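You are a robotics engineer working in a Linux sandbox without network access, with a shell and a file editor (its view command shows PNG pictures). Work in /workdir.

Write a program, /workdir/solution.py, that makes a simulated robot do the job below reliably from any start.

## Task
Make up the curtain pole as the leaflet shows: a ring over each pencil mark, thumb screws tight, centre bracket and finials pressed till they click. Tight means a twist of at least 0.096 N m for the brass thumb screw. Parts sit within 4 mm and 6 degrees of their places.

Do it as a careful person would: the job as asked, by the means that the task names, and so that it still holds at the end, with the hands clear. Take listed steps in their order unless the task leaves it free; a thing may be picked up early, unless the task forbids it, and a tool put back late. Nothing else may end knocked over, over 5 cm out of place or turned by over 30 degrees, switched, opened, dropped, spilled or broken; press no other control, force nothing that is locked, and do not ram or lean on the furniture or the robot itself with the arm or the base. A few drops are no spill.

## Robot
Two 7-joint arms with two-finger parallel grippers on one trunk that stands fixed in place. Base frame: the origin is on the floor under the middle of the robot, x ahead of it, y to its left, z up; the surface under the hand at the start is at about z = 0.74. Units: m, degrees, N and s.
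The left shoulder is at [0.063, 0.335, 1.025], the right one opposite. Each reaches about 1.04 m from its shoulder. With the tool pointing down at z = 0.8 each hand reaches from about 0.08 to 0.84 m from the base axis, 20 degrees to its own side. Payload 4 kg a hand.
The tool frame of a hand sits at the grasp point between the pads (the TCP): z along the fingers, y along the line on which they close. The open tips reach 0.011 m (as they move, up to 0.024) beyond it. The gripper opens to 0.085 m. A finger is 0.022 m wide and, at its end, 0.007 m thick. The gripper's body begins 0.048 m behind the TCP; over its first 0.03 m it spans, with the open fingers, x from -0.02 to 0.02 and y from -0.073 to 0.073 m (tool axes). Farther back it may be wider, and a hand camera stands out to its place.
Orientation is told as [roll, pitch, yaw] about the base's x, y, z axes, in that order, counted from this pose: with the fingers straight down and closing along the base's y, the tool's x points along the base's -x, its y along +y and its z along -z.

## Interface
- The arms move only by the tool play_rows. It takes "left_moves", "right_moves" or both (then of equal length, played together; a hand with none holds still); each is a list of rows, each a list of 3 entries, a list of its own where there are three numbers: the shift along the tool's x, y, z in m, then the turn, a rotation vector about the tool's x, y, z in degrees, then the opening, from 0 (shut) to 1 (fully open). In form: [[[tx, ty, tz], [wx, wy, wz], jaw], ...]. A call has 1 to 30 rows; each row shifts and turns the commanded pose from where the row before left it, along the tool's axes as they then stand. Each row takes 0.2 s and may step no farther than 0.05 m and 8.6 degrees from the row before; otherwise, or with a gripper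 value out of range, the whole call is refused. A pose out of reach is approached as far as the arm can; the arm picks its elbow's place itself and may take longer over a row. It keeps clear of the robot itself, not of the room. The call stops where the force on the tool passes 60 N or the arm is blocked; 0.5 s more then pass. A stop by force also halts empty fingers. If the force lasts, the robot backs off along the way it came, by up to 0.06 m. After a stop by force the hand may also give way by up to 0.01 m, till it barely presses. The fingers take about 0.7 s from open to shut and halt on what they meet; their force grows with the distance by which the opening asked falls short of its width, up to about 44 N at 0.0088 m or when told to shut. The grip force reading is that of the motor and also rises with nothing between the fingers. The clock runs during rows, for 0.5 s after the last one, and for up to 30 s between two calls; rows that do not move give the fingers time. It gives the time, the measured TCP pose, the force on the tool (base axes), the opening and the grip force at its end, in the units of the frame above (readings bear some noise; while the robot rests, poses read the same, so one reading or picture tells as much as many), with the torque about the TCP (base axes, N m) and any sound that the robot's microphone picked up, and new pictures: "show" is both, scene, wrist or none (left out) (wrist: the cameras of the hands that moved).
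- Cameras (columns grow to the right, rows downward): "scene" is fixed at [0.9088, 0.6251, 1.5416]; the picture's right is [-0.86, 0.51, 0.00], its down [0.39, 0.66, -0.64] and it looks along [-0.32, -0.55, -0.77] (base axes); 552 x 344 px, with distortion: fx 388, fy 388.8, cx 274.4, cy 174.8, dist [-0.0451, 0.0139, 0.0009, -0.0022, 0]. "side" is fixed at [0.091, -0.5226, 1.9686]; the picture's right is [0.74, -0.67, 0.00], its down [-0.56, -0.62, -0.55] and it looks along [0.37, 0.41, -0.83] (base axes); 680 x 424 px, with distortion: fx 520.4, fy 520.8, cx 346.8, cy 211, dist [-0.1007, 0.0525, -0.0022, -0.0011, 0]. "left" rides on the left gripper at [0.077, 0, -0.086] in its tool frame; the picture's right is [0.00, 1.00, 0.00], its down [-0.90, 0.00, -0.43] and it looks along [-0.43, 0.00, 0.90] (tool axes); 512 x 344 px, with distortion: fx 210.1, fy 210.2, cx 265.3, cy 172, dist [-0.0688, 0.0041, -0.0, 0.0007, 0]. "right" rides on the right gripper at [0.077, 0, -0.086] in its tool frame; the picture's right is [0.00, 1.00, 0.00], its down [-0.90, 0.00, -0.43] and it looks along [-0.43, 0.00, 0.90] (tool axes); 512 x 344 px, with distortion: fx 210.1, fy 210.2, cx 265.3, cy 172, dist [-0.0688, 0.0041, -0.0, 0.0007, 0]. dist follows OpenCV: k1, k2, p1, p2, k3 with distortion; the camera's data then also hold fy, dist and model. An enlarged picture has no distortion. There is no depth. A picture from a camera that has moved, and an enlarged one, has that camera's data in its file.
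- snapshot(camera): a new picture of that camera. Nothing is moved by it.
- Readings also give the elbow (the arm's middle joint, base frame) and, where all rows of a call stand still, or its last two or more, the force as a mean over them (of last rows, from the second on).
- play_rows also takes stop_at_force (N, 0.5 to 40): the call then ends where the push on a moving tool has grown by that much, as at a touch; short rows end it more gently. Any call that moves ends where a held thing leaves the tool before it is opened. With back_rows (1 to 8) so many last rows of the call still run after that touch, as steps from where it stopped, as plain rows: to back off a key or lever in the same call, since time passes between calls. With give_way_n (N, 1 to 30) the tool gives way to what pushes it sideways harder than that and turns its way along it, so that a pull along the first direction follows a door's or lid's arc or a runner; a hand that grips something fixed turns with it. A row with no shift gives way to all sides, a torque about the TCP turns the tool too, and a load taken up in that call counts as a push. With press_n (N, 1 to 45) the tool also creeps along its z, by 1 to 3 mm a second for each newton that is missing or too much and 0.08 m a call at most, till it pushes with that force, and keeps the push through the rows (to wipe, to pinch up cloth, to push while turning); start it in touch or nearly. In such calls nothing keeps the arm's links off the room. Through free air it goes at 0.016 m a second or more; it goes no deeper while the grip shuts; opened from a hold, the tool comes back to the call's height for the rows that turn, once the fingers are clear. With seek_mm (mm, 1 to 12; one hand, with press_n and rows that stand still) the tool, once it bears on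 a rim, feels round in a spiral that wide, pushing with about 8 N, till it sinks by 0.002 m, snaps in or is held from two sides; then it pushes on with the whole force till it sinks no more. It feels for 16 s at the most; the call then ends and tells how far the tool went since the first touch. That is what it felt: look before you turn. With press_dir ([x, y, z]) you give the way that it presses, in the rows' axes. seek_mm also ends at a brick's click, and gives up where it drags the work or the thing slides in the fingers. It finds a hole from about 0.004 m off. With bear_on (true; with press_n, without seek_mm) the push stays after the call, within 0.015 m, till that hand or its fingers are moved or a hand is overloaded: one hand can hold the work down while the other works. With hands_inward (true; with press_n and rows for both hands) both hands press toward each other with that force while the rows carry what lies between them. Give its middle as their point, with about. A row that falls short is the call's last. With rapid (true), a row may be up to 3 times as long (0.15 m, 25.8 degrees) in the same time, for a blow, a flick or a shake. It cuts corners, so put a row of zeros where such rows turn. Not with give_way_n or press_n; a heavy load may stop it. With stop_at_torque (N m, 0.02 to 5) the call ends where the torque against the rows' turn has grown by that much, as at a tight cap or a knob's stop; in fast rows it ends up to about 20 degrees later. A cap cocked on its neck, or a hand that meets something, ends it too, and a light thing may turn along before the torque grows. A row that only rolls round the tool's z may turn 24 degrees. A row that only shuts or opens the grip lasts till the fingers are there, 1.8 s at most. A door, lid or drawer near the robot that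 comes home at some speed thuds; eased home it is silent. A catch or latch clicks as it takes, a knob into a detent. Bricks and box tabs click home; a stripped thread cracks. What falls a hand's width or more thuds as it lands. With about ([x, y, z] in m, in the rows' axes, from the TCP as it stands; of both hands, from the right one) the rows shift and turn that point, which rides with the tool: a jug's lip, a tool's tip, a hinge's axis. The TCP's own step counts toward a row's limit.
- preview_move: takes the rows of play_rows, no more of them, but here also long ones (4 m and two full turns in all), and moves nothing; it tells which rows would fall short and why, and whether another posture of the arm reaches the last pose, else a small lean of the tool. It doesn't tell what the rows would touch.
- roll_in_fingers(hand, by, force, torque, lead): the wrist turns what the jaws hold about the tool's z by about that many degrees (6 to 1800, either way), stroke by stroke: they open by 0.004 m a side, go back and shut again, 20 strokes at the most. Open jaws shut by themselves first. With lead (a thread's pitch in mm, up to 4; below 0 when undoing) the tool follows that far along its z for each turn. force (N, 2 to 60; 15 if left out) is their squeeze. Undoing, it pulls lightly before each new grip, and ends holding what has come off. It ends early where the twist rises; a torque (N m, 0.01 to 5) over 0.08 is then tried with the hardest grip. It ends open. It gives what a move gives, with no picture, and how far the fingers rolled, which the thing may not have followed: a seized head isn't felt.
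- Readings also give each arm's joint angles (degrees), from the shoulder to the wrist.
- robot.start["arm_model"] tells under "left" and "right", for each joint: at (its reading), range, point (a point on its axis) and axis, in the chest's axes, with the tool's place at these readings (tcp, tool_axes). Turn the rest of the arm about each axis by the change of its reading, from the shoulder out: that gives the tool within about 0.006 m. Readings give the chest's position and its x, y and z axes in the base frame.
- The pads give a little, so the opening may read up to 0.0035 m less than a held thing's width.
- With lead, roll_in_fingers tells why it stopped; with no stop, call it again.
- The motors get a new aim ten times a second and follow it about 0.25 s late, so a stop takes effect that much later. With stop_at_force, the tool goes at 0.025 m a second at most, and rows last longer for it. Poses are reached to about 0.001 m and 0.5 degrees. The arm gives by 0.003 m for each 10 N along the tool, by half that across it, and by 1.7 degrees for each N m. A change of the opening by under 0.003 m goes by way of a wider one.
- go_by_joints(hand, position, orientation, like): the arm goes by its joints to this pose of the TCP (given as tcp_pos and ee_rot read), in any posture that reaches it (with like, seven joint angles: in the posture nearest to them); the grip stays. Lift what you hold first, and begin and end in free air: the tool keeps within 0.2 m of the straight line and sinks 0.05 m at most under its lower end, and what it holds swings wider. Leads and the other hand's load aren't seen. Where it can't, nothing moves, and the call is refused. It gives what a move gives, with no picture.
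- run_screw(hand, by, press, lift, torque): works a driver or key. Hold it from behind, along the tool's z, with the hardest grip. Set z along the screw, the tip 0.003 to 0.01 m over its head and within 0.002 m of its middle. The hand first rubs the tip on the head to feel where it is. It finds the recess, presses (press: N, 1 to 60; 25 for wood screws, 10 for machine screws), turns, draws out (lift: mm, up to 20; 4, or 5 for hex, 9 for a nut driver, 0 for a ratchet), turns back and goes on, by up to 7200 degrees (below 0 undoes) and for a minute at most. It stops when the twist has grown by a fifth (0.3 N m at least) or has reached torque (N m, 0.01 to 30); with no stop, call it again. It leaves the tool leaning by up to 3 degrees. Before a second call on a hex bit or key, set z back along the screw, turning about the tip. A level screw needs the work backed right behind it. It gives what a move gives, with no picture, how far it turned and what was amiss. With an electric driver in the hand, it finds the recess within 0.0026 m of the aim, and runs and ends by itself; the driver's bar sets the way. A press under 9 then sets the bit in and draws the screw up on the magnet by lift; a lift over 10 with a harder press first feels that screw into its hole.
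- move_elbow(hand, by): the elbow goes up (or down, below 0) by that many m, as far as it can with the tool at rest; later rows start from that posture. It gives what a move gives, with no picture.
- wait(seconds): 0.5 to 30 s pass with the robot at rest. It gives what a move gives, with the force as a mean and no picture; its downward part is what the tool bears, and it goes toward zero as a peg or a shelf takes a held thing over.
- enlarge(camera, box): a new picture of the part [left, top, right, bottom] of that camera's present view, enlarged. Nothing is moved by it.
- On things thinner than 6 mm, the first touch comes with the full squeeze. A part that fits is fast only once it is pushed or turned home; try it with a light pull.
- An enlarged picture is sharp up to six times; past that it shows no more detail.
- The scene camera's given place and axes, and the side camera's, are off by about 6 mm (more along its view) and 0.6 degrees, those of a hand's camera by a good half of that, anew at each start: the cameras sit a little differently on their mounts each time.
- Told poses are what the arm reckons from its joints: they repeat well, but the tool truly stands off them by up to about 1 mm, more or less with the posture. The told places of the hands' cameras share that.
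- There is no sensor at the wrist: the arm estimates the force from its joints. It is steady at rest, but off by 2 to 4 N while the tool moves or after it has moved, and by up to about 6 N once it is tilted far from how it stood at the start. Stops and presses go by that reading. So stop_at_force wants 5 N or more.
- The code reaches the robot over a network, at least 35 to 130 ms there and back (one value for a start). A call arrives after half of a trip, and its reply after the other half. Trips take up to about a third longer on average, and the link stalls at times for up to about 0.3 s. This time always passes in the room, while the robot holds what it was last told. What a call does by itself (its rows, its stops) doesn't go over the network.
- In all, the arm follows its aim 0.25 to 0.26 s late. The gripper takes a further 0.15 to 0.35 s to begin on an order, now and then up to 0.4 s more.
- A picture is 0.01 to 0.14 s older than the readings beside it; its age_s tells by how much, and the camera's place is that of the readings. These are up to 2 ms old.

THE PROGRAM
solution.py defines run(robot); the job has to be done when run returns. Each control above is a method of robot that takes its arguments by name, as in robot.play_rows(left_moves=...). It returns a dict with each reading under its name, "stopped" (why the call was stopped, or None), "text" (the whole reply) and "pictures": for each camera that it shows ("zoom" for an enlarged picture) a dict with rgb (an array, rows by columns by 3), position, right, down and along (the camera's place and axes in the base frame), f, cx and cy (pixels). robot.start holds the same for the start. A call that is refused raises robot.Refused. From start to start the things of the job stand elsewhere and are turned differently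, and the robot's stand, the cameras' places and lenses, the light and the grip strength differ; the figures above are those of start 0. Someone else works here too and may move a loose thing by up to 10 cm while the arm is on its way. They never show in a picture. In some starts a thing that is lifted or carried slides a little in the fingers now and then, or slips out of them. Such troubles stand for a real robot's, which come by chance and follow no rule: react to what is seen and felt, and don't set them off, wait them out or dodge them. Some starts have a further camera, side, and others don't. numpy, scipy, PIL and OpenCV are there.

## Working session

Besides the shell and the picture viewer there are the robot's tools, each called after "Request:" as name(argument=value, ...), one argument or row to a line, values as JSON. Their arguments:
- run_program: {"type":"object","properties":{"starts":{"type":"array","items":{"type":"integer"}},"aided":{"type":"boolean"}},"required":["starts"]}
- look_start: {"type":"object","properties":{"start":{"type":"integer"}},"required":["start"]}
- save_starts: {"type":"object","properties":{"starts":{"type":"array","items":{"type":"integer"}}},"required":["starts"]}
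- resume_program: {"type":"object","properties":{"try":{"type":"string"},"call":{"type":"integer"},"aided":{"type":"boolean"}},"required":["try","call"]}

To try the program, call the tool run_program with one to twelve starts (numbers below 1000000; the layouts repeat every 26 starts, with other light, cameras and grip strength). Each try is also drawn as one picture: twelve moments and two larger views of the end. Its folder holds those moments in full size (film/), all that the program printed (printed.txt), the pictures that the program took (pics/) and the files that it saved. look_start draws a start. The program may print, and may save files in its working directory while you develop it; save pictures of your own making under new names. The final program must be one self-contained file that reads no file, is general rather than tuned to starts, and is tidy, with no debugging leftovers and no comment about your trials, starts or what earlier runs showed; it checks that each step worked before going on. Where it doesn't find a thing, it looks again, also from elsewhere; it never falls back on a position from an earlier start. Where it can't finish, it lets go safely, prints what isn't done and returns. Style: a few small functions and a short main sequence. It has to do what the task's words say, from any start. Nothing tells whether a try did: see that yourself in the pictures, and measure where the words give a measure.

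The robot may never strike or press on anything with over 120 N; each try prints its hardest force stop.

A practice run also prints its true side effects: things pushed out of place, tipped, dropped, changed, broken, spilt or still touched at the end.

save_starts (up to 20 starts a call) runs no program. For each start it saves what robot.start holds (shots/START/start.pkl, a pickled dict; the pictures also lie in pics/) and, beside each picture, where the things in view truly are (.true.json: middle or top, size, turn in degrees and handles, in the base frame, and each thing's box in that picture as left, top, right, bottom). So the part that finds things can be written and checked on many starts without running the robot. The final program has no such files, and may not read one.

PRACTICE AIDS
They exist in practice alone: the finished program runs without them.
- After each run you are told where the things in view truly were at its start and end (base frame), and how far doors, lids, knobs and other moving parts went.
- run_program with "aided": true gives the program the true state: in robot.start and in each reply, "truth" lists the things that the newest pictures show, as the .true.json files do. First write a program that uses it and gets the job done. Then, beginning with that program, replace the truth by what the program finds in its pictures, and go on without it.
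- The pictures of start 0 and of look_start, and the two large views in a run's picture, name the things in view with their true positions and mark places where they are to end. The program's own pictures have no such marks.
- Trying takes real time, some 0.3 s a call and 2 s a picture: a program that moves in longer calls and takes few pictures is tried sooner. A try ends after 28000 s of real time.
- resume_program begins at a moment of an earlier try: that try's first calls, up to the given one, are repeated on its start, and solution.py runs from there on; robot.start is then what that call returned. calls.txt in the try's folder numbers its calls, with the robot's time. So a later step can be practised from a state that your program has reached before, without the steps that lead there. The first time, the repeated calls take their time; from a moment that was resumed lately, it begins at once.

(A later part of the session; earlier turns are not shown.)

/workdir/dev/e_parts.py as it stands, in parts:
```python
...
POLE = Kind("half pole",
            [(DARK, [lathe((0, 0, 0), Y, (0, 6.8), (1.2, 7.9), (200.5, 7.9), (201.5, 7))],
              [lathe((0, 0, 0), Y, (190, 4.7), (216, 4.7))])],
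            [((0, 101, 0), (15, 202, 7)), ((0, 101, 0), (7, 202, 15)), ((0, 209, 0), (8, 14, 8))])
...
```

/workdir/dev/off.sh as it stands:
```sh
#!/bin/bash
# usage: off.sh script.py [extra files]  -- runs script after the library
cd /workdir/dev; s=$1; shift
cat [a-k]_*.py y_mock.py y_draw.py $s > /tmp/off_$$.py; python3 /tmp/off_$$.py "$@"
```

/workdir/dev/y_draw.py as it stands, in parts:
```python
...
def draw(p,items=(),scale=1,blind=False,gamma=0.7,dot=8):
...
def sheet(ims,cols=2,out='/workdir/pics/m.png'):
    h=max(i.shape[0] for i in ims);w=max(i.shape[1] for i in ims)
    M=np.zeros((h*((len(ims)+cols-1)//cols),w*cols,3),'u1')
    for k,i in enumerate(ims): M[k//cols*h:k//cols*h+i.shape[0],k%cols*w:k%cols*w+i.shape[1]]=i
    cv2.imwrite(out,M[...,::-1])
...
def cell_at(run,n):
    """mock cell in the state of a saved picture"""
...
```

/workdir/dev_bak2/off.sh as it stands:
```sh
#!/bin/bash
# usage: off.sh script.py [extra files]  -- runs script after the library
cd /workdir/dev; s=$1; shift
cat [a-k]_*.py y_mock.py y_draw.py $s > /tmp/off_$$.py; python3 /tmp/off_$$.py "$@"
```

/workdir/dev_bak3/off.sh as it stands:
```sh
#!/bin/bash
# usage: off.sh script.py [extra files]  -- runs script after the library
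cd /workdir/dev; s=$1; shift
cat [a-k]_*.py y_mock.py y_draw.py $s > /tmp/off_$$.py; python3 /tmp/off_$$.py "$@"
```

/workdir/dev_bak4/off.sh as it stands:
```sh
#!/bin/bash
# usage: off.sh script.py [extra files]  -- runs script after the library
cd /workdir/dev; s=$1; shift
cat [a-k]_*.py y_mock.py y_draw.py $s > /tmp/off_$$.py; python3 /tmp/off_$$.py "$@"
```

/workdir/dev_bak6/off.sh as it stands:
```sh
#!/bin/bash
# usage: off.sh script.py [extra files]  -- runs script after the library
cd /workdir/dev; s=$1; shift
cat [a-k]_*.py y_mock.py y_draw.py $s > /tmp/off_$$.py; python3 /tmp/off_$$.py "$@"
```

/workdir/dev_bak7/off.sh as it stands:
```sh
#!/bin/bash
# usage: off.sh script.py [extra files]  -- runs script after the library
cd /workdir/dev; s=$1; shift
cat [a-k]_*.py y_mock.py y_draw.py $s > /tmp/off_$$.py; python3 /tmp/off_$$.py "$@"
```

```bash
cd /workdir; f(){ sed -n "$2,$3p" runs/041_start$1/log.txt | grep -E "^  #|CLOSER half|FORCED|STEP|REACH|READY|PLACE|SHORT|fit .*\['p[0-9]+'\] " | grep -vE "go [lr]0 .* 1\.0[234]|fit batten" | cut -c1-165; }; f 365 324 844 | sed -n '50,100p' | grep -v "CLOSER"; cd dev; cat > /tmp/t1.txt <<'E'
ims=[]
for n in (288,293,300,306,308):
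    c,a,p=cell_at('041_start365',n); ims.append(draw(p,[(t.kind.layers,t.pose) for t in c.things if t.kind is POLE and (n==288 or isinstance(t.carrier,Arm))]))
c,a,p=cell_at('041_start365',305); ims.append(draw(p))
sheet(ims,2,'/workdir/pics/m2.png')
E
OMP_NUM_THREADS=1 ./off.sh /tmp/t1.txt
```

```text
  #311 610.5 pl r1  [0.7777 -0.2945 0.8362] [11.5 -33.2 -94.0] F [-0.5 -0.6 -0.5]  g 0.0157 30.9   
  #312 611.3 pl r1  [0.7774 -0.2928 0.8377] [11.5 -33.2 -93.9] F [-0.9 -2.9 -0.7]  g 0.0157 31.0   
  #313 613.2 pl r9 {'stop_at_force': 14} [0.7776 -0.2846 0.8374] [11.5 -33.5 -94.3] F [-1.2 0.7 -0.5]  g 0.0157 30.5  stopped in row 7 (right hand): the force on the
    fit half pole ['p0315'] d=[0.   0.01 0.01] r=[ 0.01 -0.01  0.02] q=0.09 n=11 at [ 0.7772 -0.2025  0.8281]
    fit half pole ['p0315'] d=[-0.12  0.01 -0.2 ] r=[0.04 0.56 0.06] q=0.33 n=9 at [ 0.7771 -0.2025  0.8292]
    SHORT [-0.0037 33.3932  2.1661]
  #316 614.3 pl r1  [0.776 -0.29 0.8389] [12.4 -32.8 -94.3] F [-1.4 -0.9 -1.9]  g 0.0157 31.4   
    fit half pole ['p0317'] d=[-0.01  0.01 -0.01] r=[0.01 0.01 0.01] q=0.10 n=21 at [ 0.776  -0.2095  0.8312]
    fit half pole ['p0317'] d=[0.05 0.02 0.08] r=[ 0.12 -0.68  0.17] q=0.09 n=23 at [ 0.7765 -0.2095  0.8301]
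  #318 615.5 pl l2  [0.7516 0.07 0.7993] [-0.1 20.1 151.6] F [-0.3 2.0 -0.9]  g 0.0 25.5   
  #319 618.6 pl r9 {'stop_at_force': 15} [0.7764 -0.3001 0.8864] [9.9 0.2 -88.3] F [-0.2 -0.2 -1.5]  g 0.0157 30.4   
  #320 621.4 pl l6 {'stop_at_force': 15} [0.7359 0.0787 0.8456] [-0.2 20.2 151.6] F [0.8 0.1 -0.1]  g 0.0 24.6   
  #348 697.9 go r0  [0.6237 -0.1022 0.8156] [0.0 -33.2 98.1] F [-0.4 0.0 0.8]  g 0.0157 31.3 [-5, 57, -21, 73, -19, 54, -78]  
    fit half pole ['p0349'] d=[-0.22 -0.09 -0.13] r=[-0.11  0.26 -0.16] q=0.23 n=64 at [ 0.6336 -0.1821  0.8083]
    fit half pole ['p0349'] d=[-0.54  0.02 -0.  ] r=[-0.15  3.39 -0.21] q=0.67 n=64 at [ 0.6335 -0.1815  0.8131]
    fit pole cradle ['p0350'] d=[ 0.71 -1.93  0.01] r=[ 0.   -0.   -0.71] q=0.21 n=314 at [ 0.6465 -0.0807  0.74  ]
  #351 699.3 pl r2  [0.6234 -0.1031 0.7955] [-0.3 -36.8 98.0] F [1.1 0.2 1.8]  g 0.0157 30.9   
  #352 701.3 pl r7 {'stop_at_force': 7} [0.6236 -0.1024 0.7726] [-0.4 -37.2 98.0] F [0.5 -2.6 6.3]  g 0.0157 30.4   
  #353 702.7 pl r1  [0.6234 -0.1032 0.7715] [-0.1 -36.8 97.8] F [0.71 -1.73 5.1]  g 0.0236 0.5   
  #354 703.9 pl r3  [0.6277 -0.1394 0.8192] [-0.1 -36.8 97.8] F [0.0 -1.0 2.0]  g 0.0236 0.1   
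  #441 861.8 go r0  [0.6168 -0.0716 0.8497] [-0.2 0.2 -84.8] F [-0.2 -0.9 1.5]  g 0.0236 0.1 [10, 56, -36, 62, 31, 70, 52]  
  #442 863.2 pl r1  [0.6168 -0.0717 0.85] [-0.1 0.2 -84.8] F [0.0 -0.3 1.38]  g 0.0504 0.1   
    fit half pole ['p0443'] d=[ 1.02 -0.37 -0.01] r=[ 0.   -0.   -0.27] q=0.67 n=138 at [0.6101 0.0175 0.7641]
  #444 864.8 pl r1  [0.6168 -0.0717 0.85] [-0.1 0.2 -84.8] F [-0.57 -0.36 1.22]  g 0.0304 0.0   
  #445 866.1 pl r4  [0.6182 -0.0718 0.781] [-0.1 0.2 -84.8] F [-0.5 -1.0 -0.7]  g 0.0304 0.1   
    fit half pole ['p0446'] d=[-0.23 -0.28 -0.01] r=[ 0.    0.   -0.24] q=0.59 n=140 at [0.6103 0.0173 0.7641]
  #447 867.1 pl r1  [0.6176 -0.0721 0.7803] [0.1 -0.3 -85.3] F [-0.8 -1.0 0.2]  g 0.0304 0.0   
  #448 868.3 pl r1  [0.6176 -0.0721 0.7805] [0.1 -0.3 -85.3] F [-1.04 -0.79 0.38]  g 0.0157 30.6   
    fit half pole ['p0449'] d=[ 0.3  -0.07 -0.01] r=[-0.   -0.   -0.16] q=0.60 n=103 at [0.6109 0.0172 0.7641]
  #450 869.8 pl r4  [0.6174 -0.0726 0.8407] [0.1 -0.2 -85.3] F [0.3 0.5 -0.3]  g 0.0157 30.3   
  #451 871.0 go r0  [0.5971 -0.0729 0.9103] [0.1 -0.2 -85.3] F [0.1 -0.8 -0.6]  g 0.0157 30.8 [10, 50, -36, 63, 28, 75, 52]  
  #452 873.5 go r0  [0.777 -0.2984 0.8863] [9.6 0.1 -88.4] F [0.6 0.5 -2.1]  g 0.0157 30.3 [-5, 60, -24, 42, 22, 72, 80]  
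    fit half pole ['p0453'] d=[-0.17  0.26 -0.22] r=[-0.04  0.09  0.33] q=0.95 n=96 at [ 0.7782 -0.209   0.8712]
    fit half pole ['p0453'] d=[ 0.06  0.17 -1.34] r=[-0.11 -1.39  0.49] q=0.96 n=97 at [ 0.7786 -0.2089  0.8701]
    REACH 0.0 40.3
  #455 874.9 pl l1  [0.6 0.3801 1.0407] [0.0 22.2 179.8] F [0.02 0.8 1.78]  g 0.0 24.7   
  #456 877.7 go l0  [0.7325 0.08 0.8535] [0.0 19.9 151.4] F [-0.9 1.3 1.3]  g 0.0 24.9 [8, 54, -23, 64, 22, 46, -4]  
  #457 878.9 pl l3  [0.751 0.0702 0.7971] [0.1 20.0 151.5] F [-0.6 1.0 0.9]  g 0.0 25.5   
  #458 881.2 pl l8 {'press_n': 25, 'bear_on': True} [0.753 0.0694 0.7903] [-0.1 20.7 151.4] F [-6.53 3.58 16.62]  g 0.0 20.9   
  #459 882.2 pl r2  [0.7753 -0.3006 0.8458] [10.0 -0.3 -88.4] F [0.1 -0.4 -0.5]  g 0.0157 31.3   
    fit half pole ['p0460'] d=[ 0.12 -0.01 -0.01] r=[ 0.   -0.09 -0.1 ] q=0.95 n=103 at [ 0.7766 -0.2108  0.8305]
    fit half pole ['p0460'] d=[ 0.22 -0.   -0.65] r=[-0.   -0.86 -0.1 ] q=0.95 n=104 at [ 0.7767 -0.2108  0.83  ]
  #462 883.3 pl r1  [0.7761 -0.3006 0.8454] [10.0 -0.2 -88.4] F [-0.1 0.1 0.3]  g 0.0157 30.8   
  #463 885.9 pl r10 {'stop_at_force': 14} [0.775 -0.2591 0.8469] [10.2 -0.4 -88.8] F [1.2 -5.0 0.7]  g 0.0157 30.9   
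    fit half pole ['p0465'] d=[ 0.    0.01 -0.01] r=[-0.    0.01 -0.01] q=0.88 n=41 at [ 0.7771 -0.1696  0.8308]
    fit half pole ['p0465'] d=[ 0.02  0.01 -0.01] r=[-0.01  0.16 -0.01] q=0.88 n=41 at [ 0.777  -0.1696  0.831 ]
    SHORT [ 0.0309  0.0838 -0.8462]
  #466 888.0 pl r1  [0.7748 -0.2589 0.8469] [10.4 -0.5 -89.0] F [0.57 -1.13 0.25]  g 0.0236 0.0   
  #467 889.9 pl r3  [0.7639 -0.2581 0.9052] [10.5 -0.5 -89.1] F [-0.4 0.0 1.4]  g 0.0236 0.1   
  #468 891.1 pl l2  [0.7515 0.0696 0.7985] [0.1 20.0 151.5] F [-0.5 1.1 0.1]  g 0.0 25.1   
```

View /workdir/pics/m2.png

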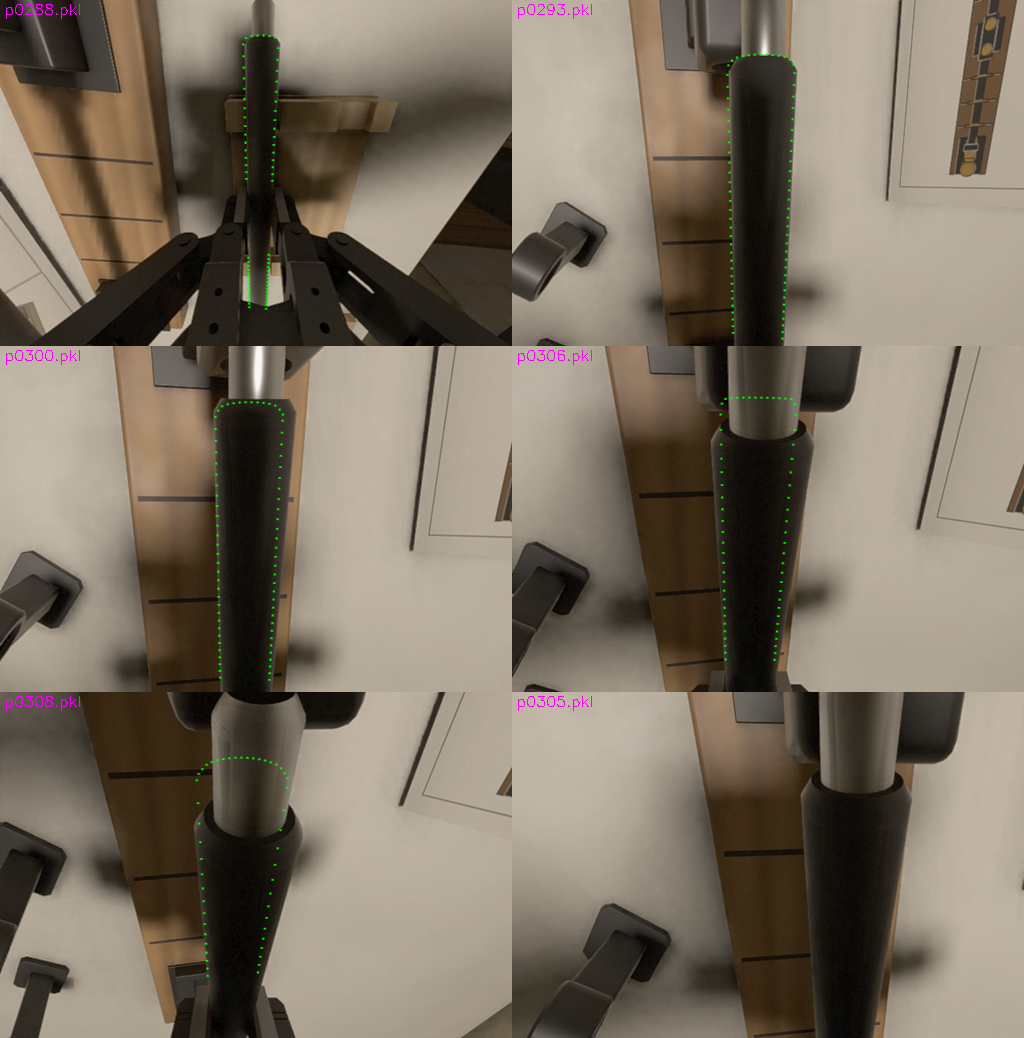

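```bash
cat /tmp/seq.out | tail -80; cd /workdir/dev; wc -l *.py
```

```text
0 18s [down end l9] ceR1:1 haL1:1 <-24 20> haR2:1 <24 20> thR0:0 thR0:0 riL4:3 riL4:3 riL4:3 riL3:8 riL3:8 riL3:9 enL1:9 enR7:11 fiL2:1 <-24 20> fiR0:0 <23 50>
1 11s ceR0:0 haL1:1 <-24 20> haR1:1 <24 20> thR0:0 thR0:0 riR3:3 riR3:3 riL4:3 riR4:3 riR4:2 riR3:3 enL7:8 enR2:10 fiL0:0 <-24 20> fiR1:1 <23 50>
2 11s ceR0:0 haL1:1 <-24 20> haR1:1 <24 20> thR0:0 thR0:0 riL3:3 riL4:3 riL4:3 riR3:3 riR3:4 riR0:6 enL1:3 enR0:6 fiL1:0 <-24 20> fiR2:1 <23 50>
3 12s ceR0:0 haL1:1 <-24 20> haR1:1 <24 35> thR0:0 thR0:0 riR2:5 riR2:5 riR2:5 riR4:2 riR4:2 riR3:3 enL0:6 enR0:5 fiL1:1 <-24 20> fiR2:1 <23 50>
4 13s ceR0:1 haL1:1 <-24 20> haR1:1 <24 20> thL0:0 thL2:1 riL4:3 riL4:2 riL4:3 riR1:9 riL4:25>[0.6  0.25] [down rin l4] riR3:3 riL4:25>[0.6  0.25] [down rin l4] riR3:3 enL0:5 enR2:10 fiL1:0 <-24 20> fiR1:0 <23 50>
5 15s ceR0:0 haL1:1 <-24 20> haR1:1 <24 20> thL0:0 thL3:21>[0.62 0.08](4s) [down thu l3] thR0:0 riL4:3 riL4:2 riL4:3 riR3:3 riR3:3 riR0:6 enL1:3 enR2:10 fiL1:1 <-24 20> fiR2:1 <23 50>
6 13s ceR0:0 haL1:1 <-24 0> haR1:1 <24 20> thR0:0 thL0:0 riL4:2 riL4:2 riL4:2 riR4:2 riR4:2 riR4:3 enR3:25>[ 0.6  -0.34] [down end r3] enL1:3 enR2:9 fiL3:2 <-24 20> fiR0:0 <23 50>
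    80 a_geom.py
    65 b_kin.py
    74 c_shape.py
   197 d_see.py
   140 e_parts.py
   368 f_arm.py
    89 g_find.py
   263 g_survey.py
   446 h_hold.py
   455 i_steps.py
    52 k_main.py
    31 lib0.py
    25 m_1.py
    27 m_10.py
    27 m_2.py
    33 m_3.py
     6 m_3a.py
    19 m_4.py
    20 m_5.py
    24 m_6.py
    37 m_7.py
    15 m_8.py
     7 m_9.py
    32 m_drop.py
    48 m_flat.py
    35 m_full.py
    36 m_quick.py
    65 m_ring.py
    40 m_slip.py
    15 m_survey.py
    17 mont.py
     8 truth.py
    13 v.py
    49 x_util.py
    35 y_draw.py
    50 y_mock.py
    21 y_off.py
    38 y_shape.py
   118 z_dev.py
  3120 total
```

```bash
cd /workdir/dev; cat g_survey.py
```

```text
# ---------------------------------------------------------------- taking stock of the table

OVERHEAD, IN_FRONT = (0.6, 25), (0.485, 33)      # x and lean of a hand that looks down on the table
VIEWS = [(y, *stand) for ys, stand in (((-0.02, 0.12, 0.26, 0.4), OVERHEAD), ((0.24, 0.04), IN_FRONT),
                                       ((-0.1, -0.24, -0.38, -0.52), OVERHEAD), ((-0.5, -0.2), IN_FRONT)) for y in ys]
CELL, CORNER, CELLS = 0.003, np.array([0.2, -1.1, 0.0015]), (28, 680, 370)      # a grid over the table; z, y, x
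ANYTHING, BLACK, BRASS, WIRE, BARE = range(5)
LEAST_LIKENESS = 0.27
STOCK = {BATTEN: (1, ANYTHING), RACK: (1, ANYTHING), CRADLE: (1, ANYTHING), BLOCK: (1, ANYTHING), POLE: (2, BLACK),
         CENTRE: (1, BLACK), END: (2, BLACK), FINIAL: (2, BRASS), RING: (6, WIRE), SCREW: (2, BRASS)}


def ramp(values, low, high):
    return np.clip((values - low) / (high - low), 0, 1)


def places_of(cells):
    """The x and y of cells of the grid's lowest layer, given by their numbers."""
    return CORNER[:2] + CELL * np.stack(np.divmod(cells, CELLS[2])[::-1], axis=-1)


def short_lines(level):
    """Thin dark lines in an image, without those that run straight across it for longer than a ring is wide."""
    lines = ramp(cv2.morphologyEx(level, cv2.MORPH_BLACKHAT, np.ones((7, 7), np.uint8)), 0.15, 0.5)
    bars = [cv2.line(np.zeros((49, 49), np.uint8), (0, 24 - k), (48, 24 + k), 1) for k in range(-16, 17)]
    long = np.max([cv2.morphologyEx(cv2.dilate(lines, None), cv2.MORPH_OPEN, bar) for bar in bars], axis=0)
    return np.maximum(lines - long, 0)


def materials(picture):
    """How far each pixel shows anything, black metal, brass, thin wire or the bare table, judged by the table's colour."""
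    level = np.log(cv2.GaussianBlur(picture.rgb, (0, 0), 0.7) + 4)
    table = np.median(level[level[..., 2] >= np.quantile(level[..., 2], 0.75)], axis=0)
    red, green, blue = np.moveaxis(level - table, -1, 0).astype(np.float32)
    black = ramp(-green, 0.55, 0.95) * ramp(red - blue, 0.45, 0.25)
    return np.array([np.maximum(black, ramp(red - blue, 0.1, 0.25)), black, ramp(green - (red + blue) / 2, 0.06, 0.16),
                     short_lines(2 * blue - red), ramp(green, -0.5, -0.3) * ramp(np.abs(red - blue), 0.16, 0.08)])


@functools.lru_cache(None)
def points_within(kind):
    """Points spread at random through a kind's body, about its middle."""
    points = np.random.default_rng(0).uniform(kind.corners.min(0), kind.corners.max(0), (3000, 3))
    faces = [ConvexHull(solid, qhull_options="QJ").equations for solid in kind.solids]
    return points[np.any([(points @ f[:, :3].T + f[:, 3]).max(1) < -0.0007 for f in faces], axis=0)] - kind.middle


class Overview:
    """Pictures of the table from above. What has been found in them is struck out, so that it is found only once."""

    def __init__(self, pictures):
        self.pictures, self.top = pictures, None
        self.shows = [materials(p) for p in pictures]
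        self.open = [np.float32([1 - p.blind] * 4) for p in pictures]

    def find_table(self):
        """The outline of the table top."""
        bare = np.max([self.level(p, shows[BARE], 0) for p, shows in zip(self.pictures, self.shows)], axis=0)
        bare = cv2.morphologyEx(np.uint8(bare > 0.5), cv2.MORPH_OPEN, np.ones((3, 3), np.uint8))
        rim = max(cv2.findContours(bare, cv2.RETR_EXTERNAL, cv2.CHAIN_APPROX_SIMPLE)[0], key=cv2.contourArea)
        self.top = cv2.fillConvexPoly(np.zeros_like(bare), cv2.convexHull(rim), 1) > 0
        return np.float32(CORNER[:2] + CELL * cv2.convexHull(rim)[:, 0])

    @staticmethod
    def level(picture, image, layer):
        """An image as it would lie on one layer of the grid."""
        M = picture.view @ pose(CORNER + (0, 0, TABLE + CELL * layer))
        lens = [[picture.f, 0, picture.centre[0]], [0, picture.f, picture.centre[1]], [0, 0, 1]]
        return cv2.warpPerspective(image, lens @ (M[:3, [0, 1, 3]] * (CELL, CELL, 1)), CELLS[:0:-1],
                                   flags=cv2.INTER_LINEAR | cv2.WARP_INVERSE_MAP)

    def strike(self, thing):
        """Wood is left open to the search for metal, which may lie on it."""
        wooden = STOCK[thing.kind][1] == ANYTHING
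        for picture, weights in zip(self.pictures, self.open):
            weights[ANYTHING if wooden else slice(None), picture.paint(thing.kind.body, thing.pose, 0.0015) > 0] = 0
            weights[:, picture.paint(thing.kind.dark, thing.pose, 0.0015) > 0] = 0

    def carve(self, material):
        """For each cell of the grid, the share of the pictures that show this material there."""
        images = [np.dstack([shows[material] * w[material], w[material]]) for shows, w in zip(self.shows, self.open)]
        sums = np.array([sum(self.level(p, image, k) for p, image in zip(self.pictures, images)) for k in range(CELLS[0])])
        return (sums[..., 0] + 0.1) / (sums[..., 1] + 0.3) * self.top

    def likeness(self, kind, T, material):
        """How much more of the material lies within a thing's outline than just around it."""
        sums = np.full((2, 2), 1e-3) * (0, 1)
        for picture, shows, weights in zip(self.pictures, self.shows, self.open):
            mask = picture.paint(kind.solids, T)
            for k, region in enumerate((mask > 0, cv2.dilate(mask, np.ones((7, 7), np.uint8)) > mask)):
                sums[k] += shows[material][region] @ weights[material][region], weights[material][region].sum()
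        return sums[0, 0] / (sums[0, 1] + 20) - sums[1, 0] / sums[1, 1]

    def guesses(self, kind, rest, filled, starts):
        """The poses in which a thing, resting so over one of these cells, lies best within the filled cells."""
        within, found = points_within(kind)[:120], []
        for yaw in yaws(kind, rest, np.clip(0.5 / np.ptp(within, axis=0).max(), 2, 15)):
            x, y, z = np.round((apply(turn(Z, yaw) @ rest, within) - CORNER * Z) / CELL).astype(int).T
            steps = (np.clip(z, 0, CELLS[0] - 1) * CELLS[1] + y) * CELLS[2] + x
            likely = starts[np.argsort(filled.take(starts[:, None] + steps[:12], mode="clip").sum(1))[-400:]]
            shares = filled.take(likely[:, None] + steps, mode="clip").mean(1)
            found += [(shares[k], likely[k], yaw) for k in np.argsort(shares)[-16:]]
        return [standing(*places_of(cell), TABLE, yaw) @ rest @ pose(-kind.middle) for _, cell, yaw in sorted(found)[-16:]]

    @staticmethod
    def guesses_askew(kind, filled):
        """The same for a thing that lies any way at all: many poses at random, bettered by ever smaller random steps."""
        within, chance = points_within(kind)[:120] / CELL, np.random.default_rng(0)
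        filled = filled - ndimage.uniform_filter(filled, (1, 31, 31))
        cells = np.argwhere(filled > 0.7 * filled.max())[:, ::-1]
        turned = Rotation.from_quat(chance.normal(size=(4000, 4))).as_matrix()
        places = chance.choice(cells, 4000) - np.einsum("nij,nj->ni", turned, chance.choice(within, 4000))
        shares = np.zeros(4000)
        for step in np.geomspace(1.5, 0.2, 60):
            tilts = Rotation.from_rotvec(chance.normal(size=places.shape) * step / np.abs(within).max()).as_matrix()
            new_turned, new_places = tilts @ turned, places + chance.normal(size=places.shape) * step / 2
            points = new_turned @ within.T + new_places[..., None]
            new_shares = ndimage.map_coordinates(filled, points.transpose(1, 0, 2)[::-1], order=1).mean(1)
            better = new_shares > shares
            turned[better], places[better], shares[better] = new_turned[better], new_places[better], new_shares[better]
            kept = np.argsort(-shares)[:max(int(0.9 * len(shares)), 24)]
            turned, places, shares = turned[kept], places[kept], shares[kept]
        return [pose(CORNER + TABLE * Z + CELL * p, R) @ pose(-kind.middle) for p, R in zip(places, turned)]

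    def refined(self, kind, guesses, material, spread=ON_TABLE):
        """The likeness and the pose of the best guess, fitted to the nearest pictures."""
        best = max(((self.likeness(kind, T, material), T) for T in guesses), key=first)
        thing = Thing(kind, best[1])
        near = sorted(self.pictures, key=lambda p: abs(p.tool[1, 3] - thing.middle[1]))[:7 if kind is BATTEN else 4]
        fitted = fit(near, thing, spread, 0.012 if kind in (BATTEN, POLE) else 0.004, pose(thing.middle))[0]
        return max(best, (self.likeness(kind, fitted, material) + 0.04, fitted), key=first)

    def find(self, kind):
        """The thing of this kind that shows best, if any; its rivals are the resting poses that show about as well."""
        material = STOCK[kind][1]
        filled = self.carve(material)
        starts = np.flatnonzero(ndimage.maximum_filter(filled[:20].max(0), 15 if kind is RING else 3) > 0.5)
        if not len(starts):
            return None
        best, T = max((self.refined(kind, self.guesses(kind, rest, filled, starts), material) for rest in kind.rests), key=first)
        thing = Thing(kind, T)
        if material != ANYTHING:
            inland = filled * ndimage.binary_erosion(self.top, iterations=8)      # the dark beyond the edges misleads
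            perched = [T for perch in kind.perches for T in self.guesses(kind, perch, inland, starts)]
            likeness, T = self.refined(kind, self.guesses_askew(kind, inland) + perched, material, ANY_WAY)
            log('      askew', round(float(best), 2), round(float(likeness), 2))
            if likeness > best + 0.04:
                best, thing.pose, thing.doubtful = likeness, T, True
            nearest = starts[np.argsort(np.linalg.norm(places_of(starts) - thing.middle[:2], axis=1))[:100]]
            rivals = [self.refined(kind, self.guesses(kind, rest, filled, nearest), material) for rest in kind.rests]
            thing.rivals = [T for likeness, T in rivals if likeness > best - 0.12]
            if kind is END:       # standing, it looks much the same after a quarter turn
                thing.rivals += [T @ turn(Z, 90) for T in thing.rivals if T[2, 2] > 0.99]
            thing.doubtful |= len(thing.rivals) > 1
        log('   ', kind.name, round(float(best), 2), np.round(thing.middle, 3), thing.doubtful, len(thing.rivals))
        return thing if best > LEAST_LIKENESS else None

    def held_by(self, holder):
        """The rings that stand in the rack, or the half poles that lie in the cradle."""
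        kind, material = (RING, BRASS) if holder.kind is RACK else (POLE, BLACK)
        found = [self.refined(kind, [T], material) for T in slots_of(holder)]
        log('    slots', [round(float(s), 2) for s, _ in found])
        return [Thing(kind, T, rivals=[T]) for likeness, T in found if likeness > LEAST_LIKENESS]


def above(cell, y, x, lean):
    """Bring the nearer hand's camera over the table; gives the arm."""
    arm = cell.arms["left" if y > -0.06 else "right"]
    arm.other.park()
    arm.travel(shift(x, np.clip(y, min(VIEWS)[0], max(VIEWS)[0]), 1.03) @ leaning(0, lean))
    return arm


def overview_pictures(cell):
    pictures = []
    for view in VIEWS:
        arm = above(cell, *view)
        pictures.append(arm.picture((92, 4, 440, 238)))
        if arm.load:
            pictures[-1].paint(arm.load.kind.body, arm.load.pose, 0.01, pictures[-1].blind)
    return pictures


def spigot_shows(pictures, T):
    """How much detail the pictures show where a half pole at T would have its spigot."""
    detail = [np.abs(cv2.Laplacian(np.log(cv2.GaussianBlur(p.rgb[..., 1], (0, 0), 1.5) + 10), -1))
              [p.paint([box((0, 210, 0), (10, 10, 4))], T) > p.blind] for p in pictures]
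    return np.concatenate(detail + [[0]]).mean()


def roll_of(cell, pictures, ring):
    """A lying ring's pose with its eyelet where brass shows beside the hoop; a standing ring has it down."""
    rolled = [ring.pose @ turn(Y, degrees) for degrees in range(0, 360, 5)]
    if abs(ring.pose[2, 1]) < 0.35:
        return max(rolled, key=lambda T: T[2, 2])
    view = Overview(pictures)
    for thing in cell.things:
        view.strike(thing)
    log('    eyelet', np.round([view.likeness(EYELET, T, BRASS) for T in rolled[::2]], 1))
    return max(rolled, key=lambda T: view.likeness(EYELET, T, BRASS))


def look_closer(cell, thing):
    """Settle by three enlarged pictures how a thing lies, and which way round if it is a half pole or a ring."""
    points, step = apply(thing.pose, thing.kind.corners), 0.04 if thing.kind is POLE else 0.16
    views = ((step, 0.64, 25), (0, *IN_FRONT), (-step, 0.58, 25))
    pictures = [above(cell, thing.middle[1] + aside, *stand).look(points, 0.02) for aside, *stand in views]
    believed, frame = thing.pose, pose(thing.middle)
    trials = [(T, ON_TABLE, 0) for T in thing.rivals] + [(T, ANY_WAY, 0.1) for T in [believed] + thing.rivals]
    fits = [(fit(pictures, thing, spread, 0.007, frame, slack=0.0015), handicap) for thing.pose, spread, handicap in trials]
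    thing.pose = believed
    accept(thing, *max(fits, key=lambda pair: pair[0][1] - pair[1])[0])
    if thing.kind is RING:
        thing.pose = roll_of(cell, pictures, thing)
    if thing.kind is POLE:
        thing.pose = max(thing.pose, thing.pose @ END_FOR_END, key=lambda T: spigot_shows(pictures, T))
    log('    CLOSER', thing.kind.name, np.round(thing.middle, 4), np.round(thing.pose[:3, 1], 2), np.round(thing.pose[:3, 2], 2))


def take_stock(cell, pictures):
    """Find the batten and all loose things anew; what is seated on the batten or held in a hand is kept.
    A part that was missed in its place is given up there only if it turns up on the table."""
    view = Overview(pictures)
    cell.table = view.find_table()
    (cell.front, cell.right), cell.left = cell.table.min(0), cell.table[:, 1].max()
    batten = view.find(BATTEN)
    expect(batten, "the batten is not to be seen")
    cell.batten = cell.batten or batten
    cell.batten.pose = batten.pose @ turn(Z, 180 * (batten.pose[0, 0] < 0))
    for thing in [cell.batten] + cell.seated():
        view.strike(thing)
    missed = [t for t in cell.seated() if t.missing and not t.fast]
    cell.things = [cell.batten] + [t for t in cell.things if t.carrier and t not in missed]
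    for kind, (count, _) in STOCK.items():
        while sum(t.kind is kind for t in cell.things) < count and (thing := view.find(kind)):
            for found in (view.held_by(thing) if kind in (RACK, CRADLE) else []) + [thing]:
                cell.things.append(found)
                view.strike(found)
        cell.things += [t for t in missed if t.kind is kind][:max(count - sum(t.kind is kind for t in cell.things), 0)]


def settle_doubts(cell, kinds):
    """Look closer at the loose things of these kinds, and at all that the overview left in doubt."""
    for thing in cell.things:
        if thing.carrier is None and (thing.doubtful or thing.kind in kinds):
            look_closer(cell, thing)


def get_ready(cell):
    """Find everything, and learn from the batten how the hand cameras sit on their mounts."""
    pictures = overview_pictures(cell)
    take_stock(cell, pictures)
    close = []
    for arm in cell.arms.values():
        arm.other.park()
        close += batten_pictures(arm)
    agreement = calibrate(cell, close)
    log('CAL', agreement, len(close))
    expect(agreement > 0.7, "the batten does not look as it should")
    take_stock(cell, pictures)
    settle_doubts(cell, [POLE])
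```

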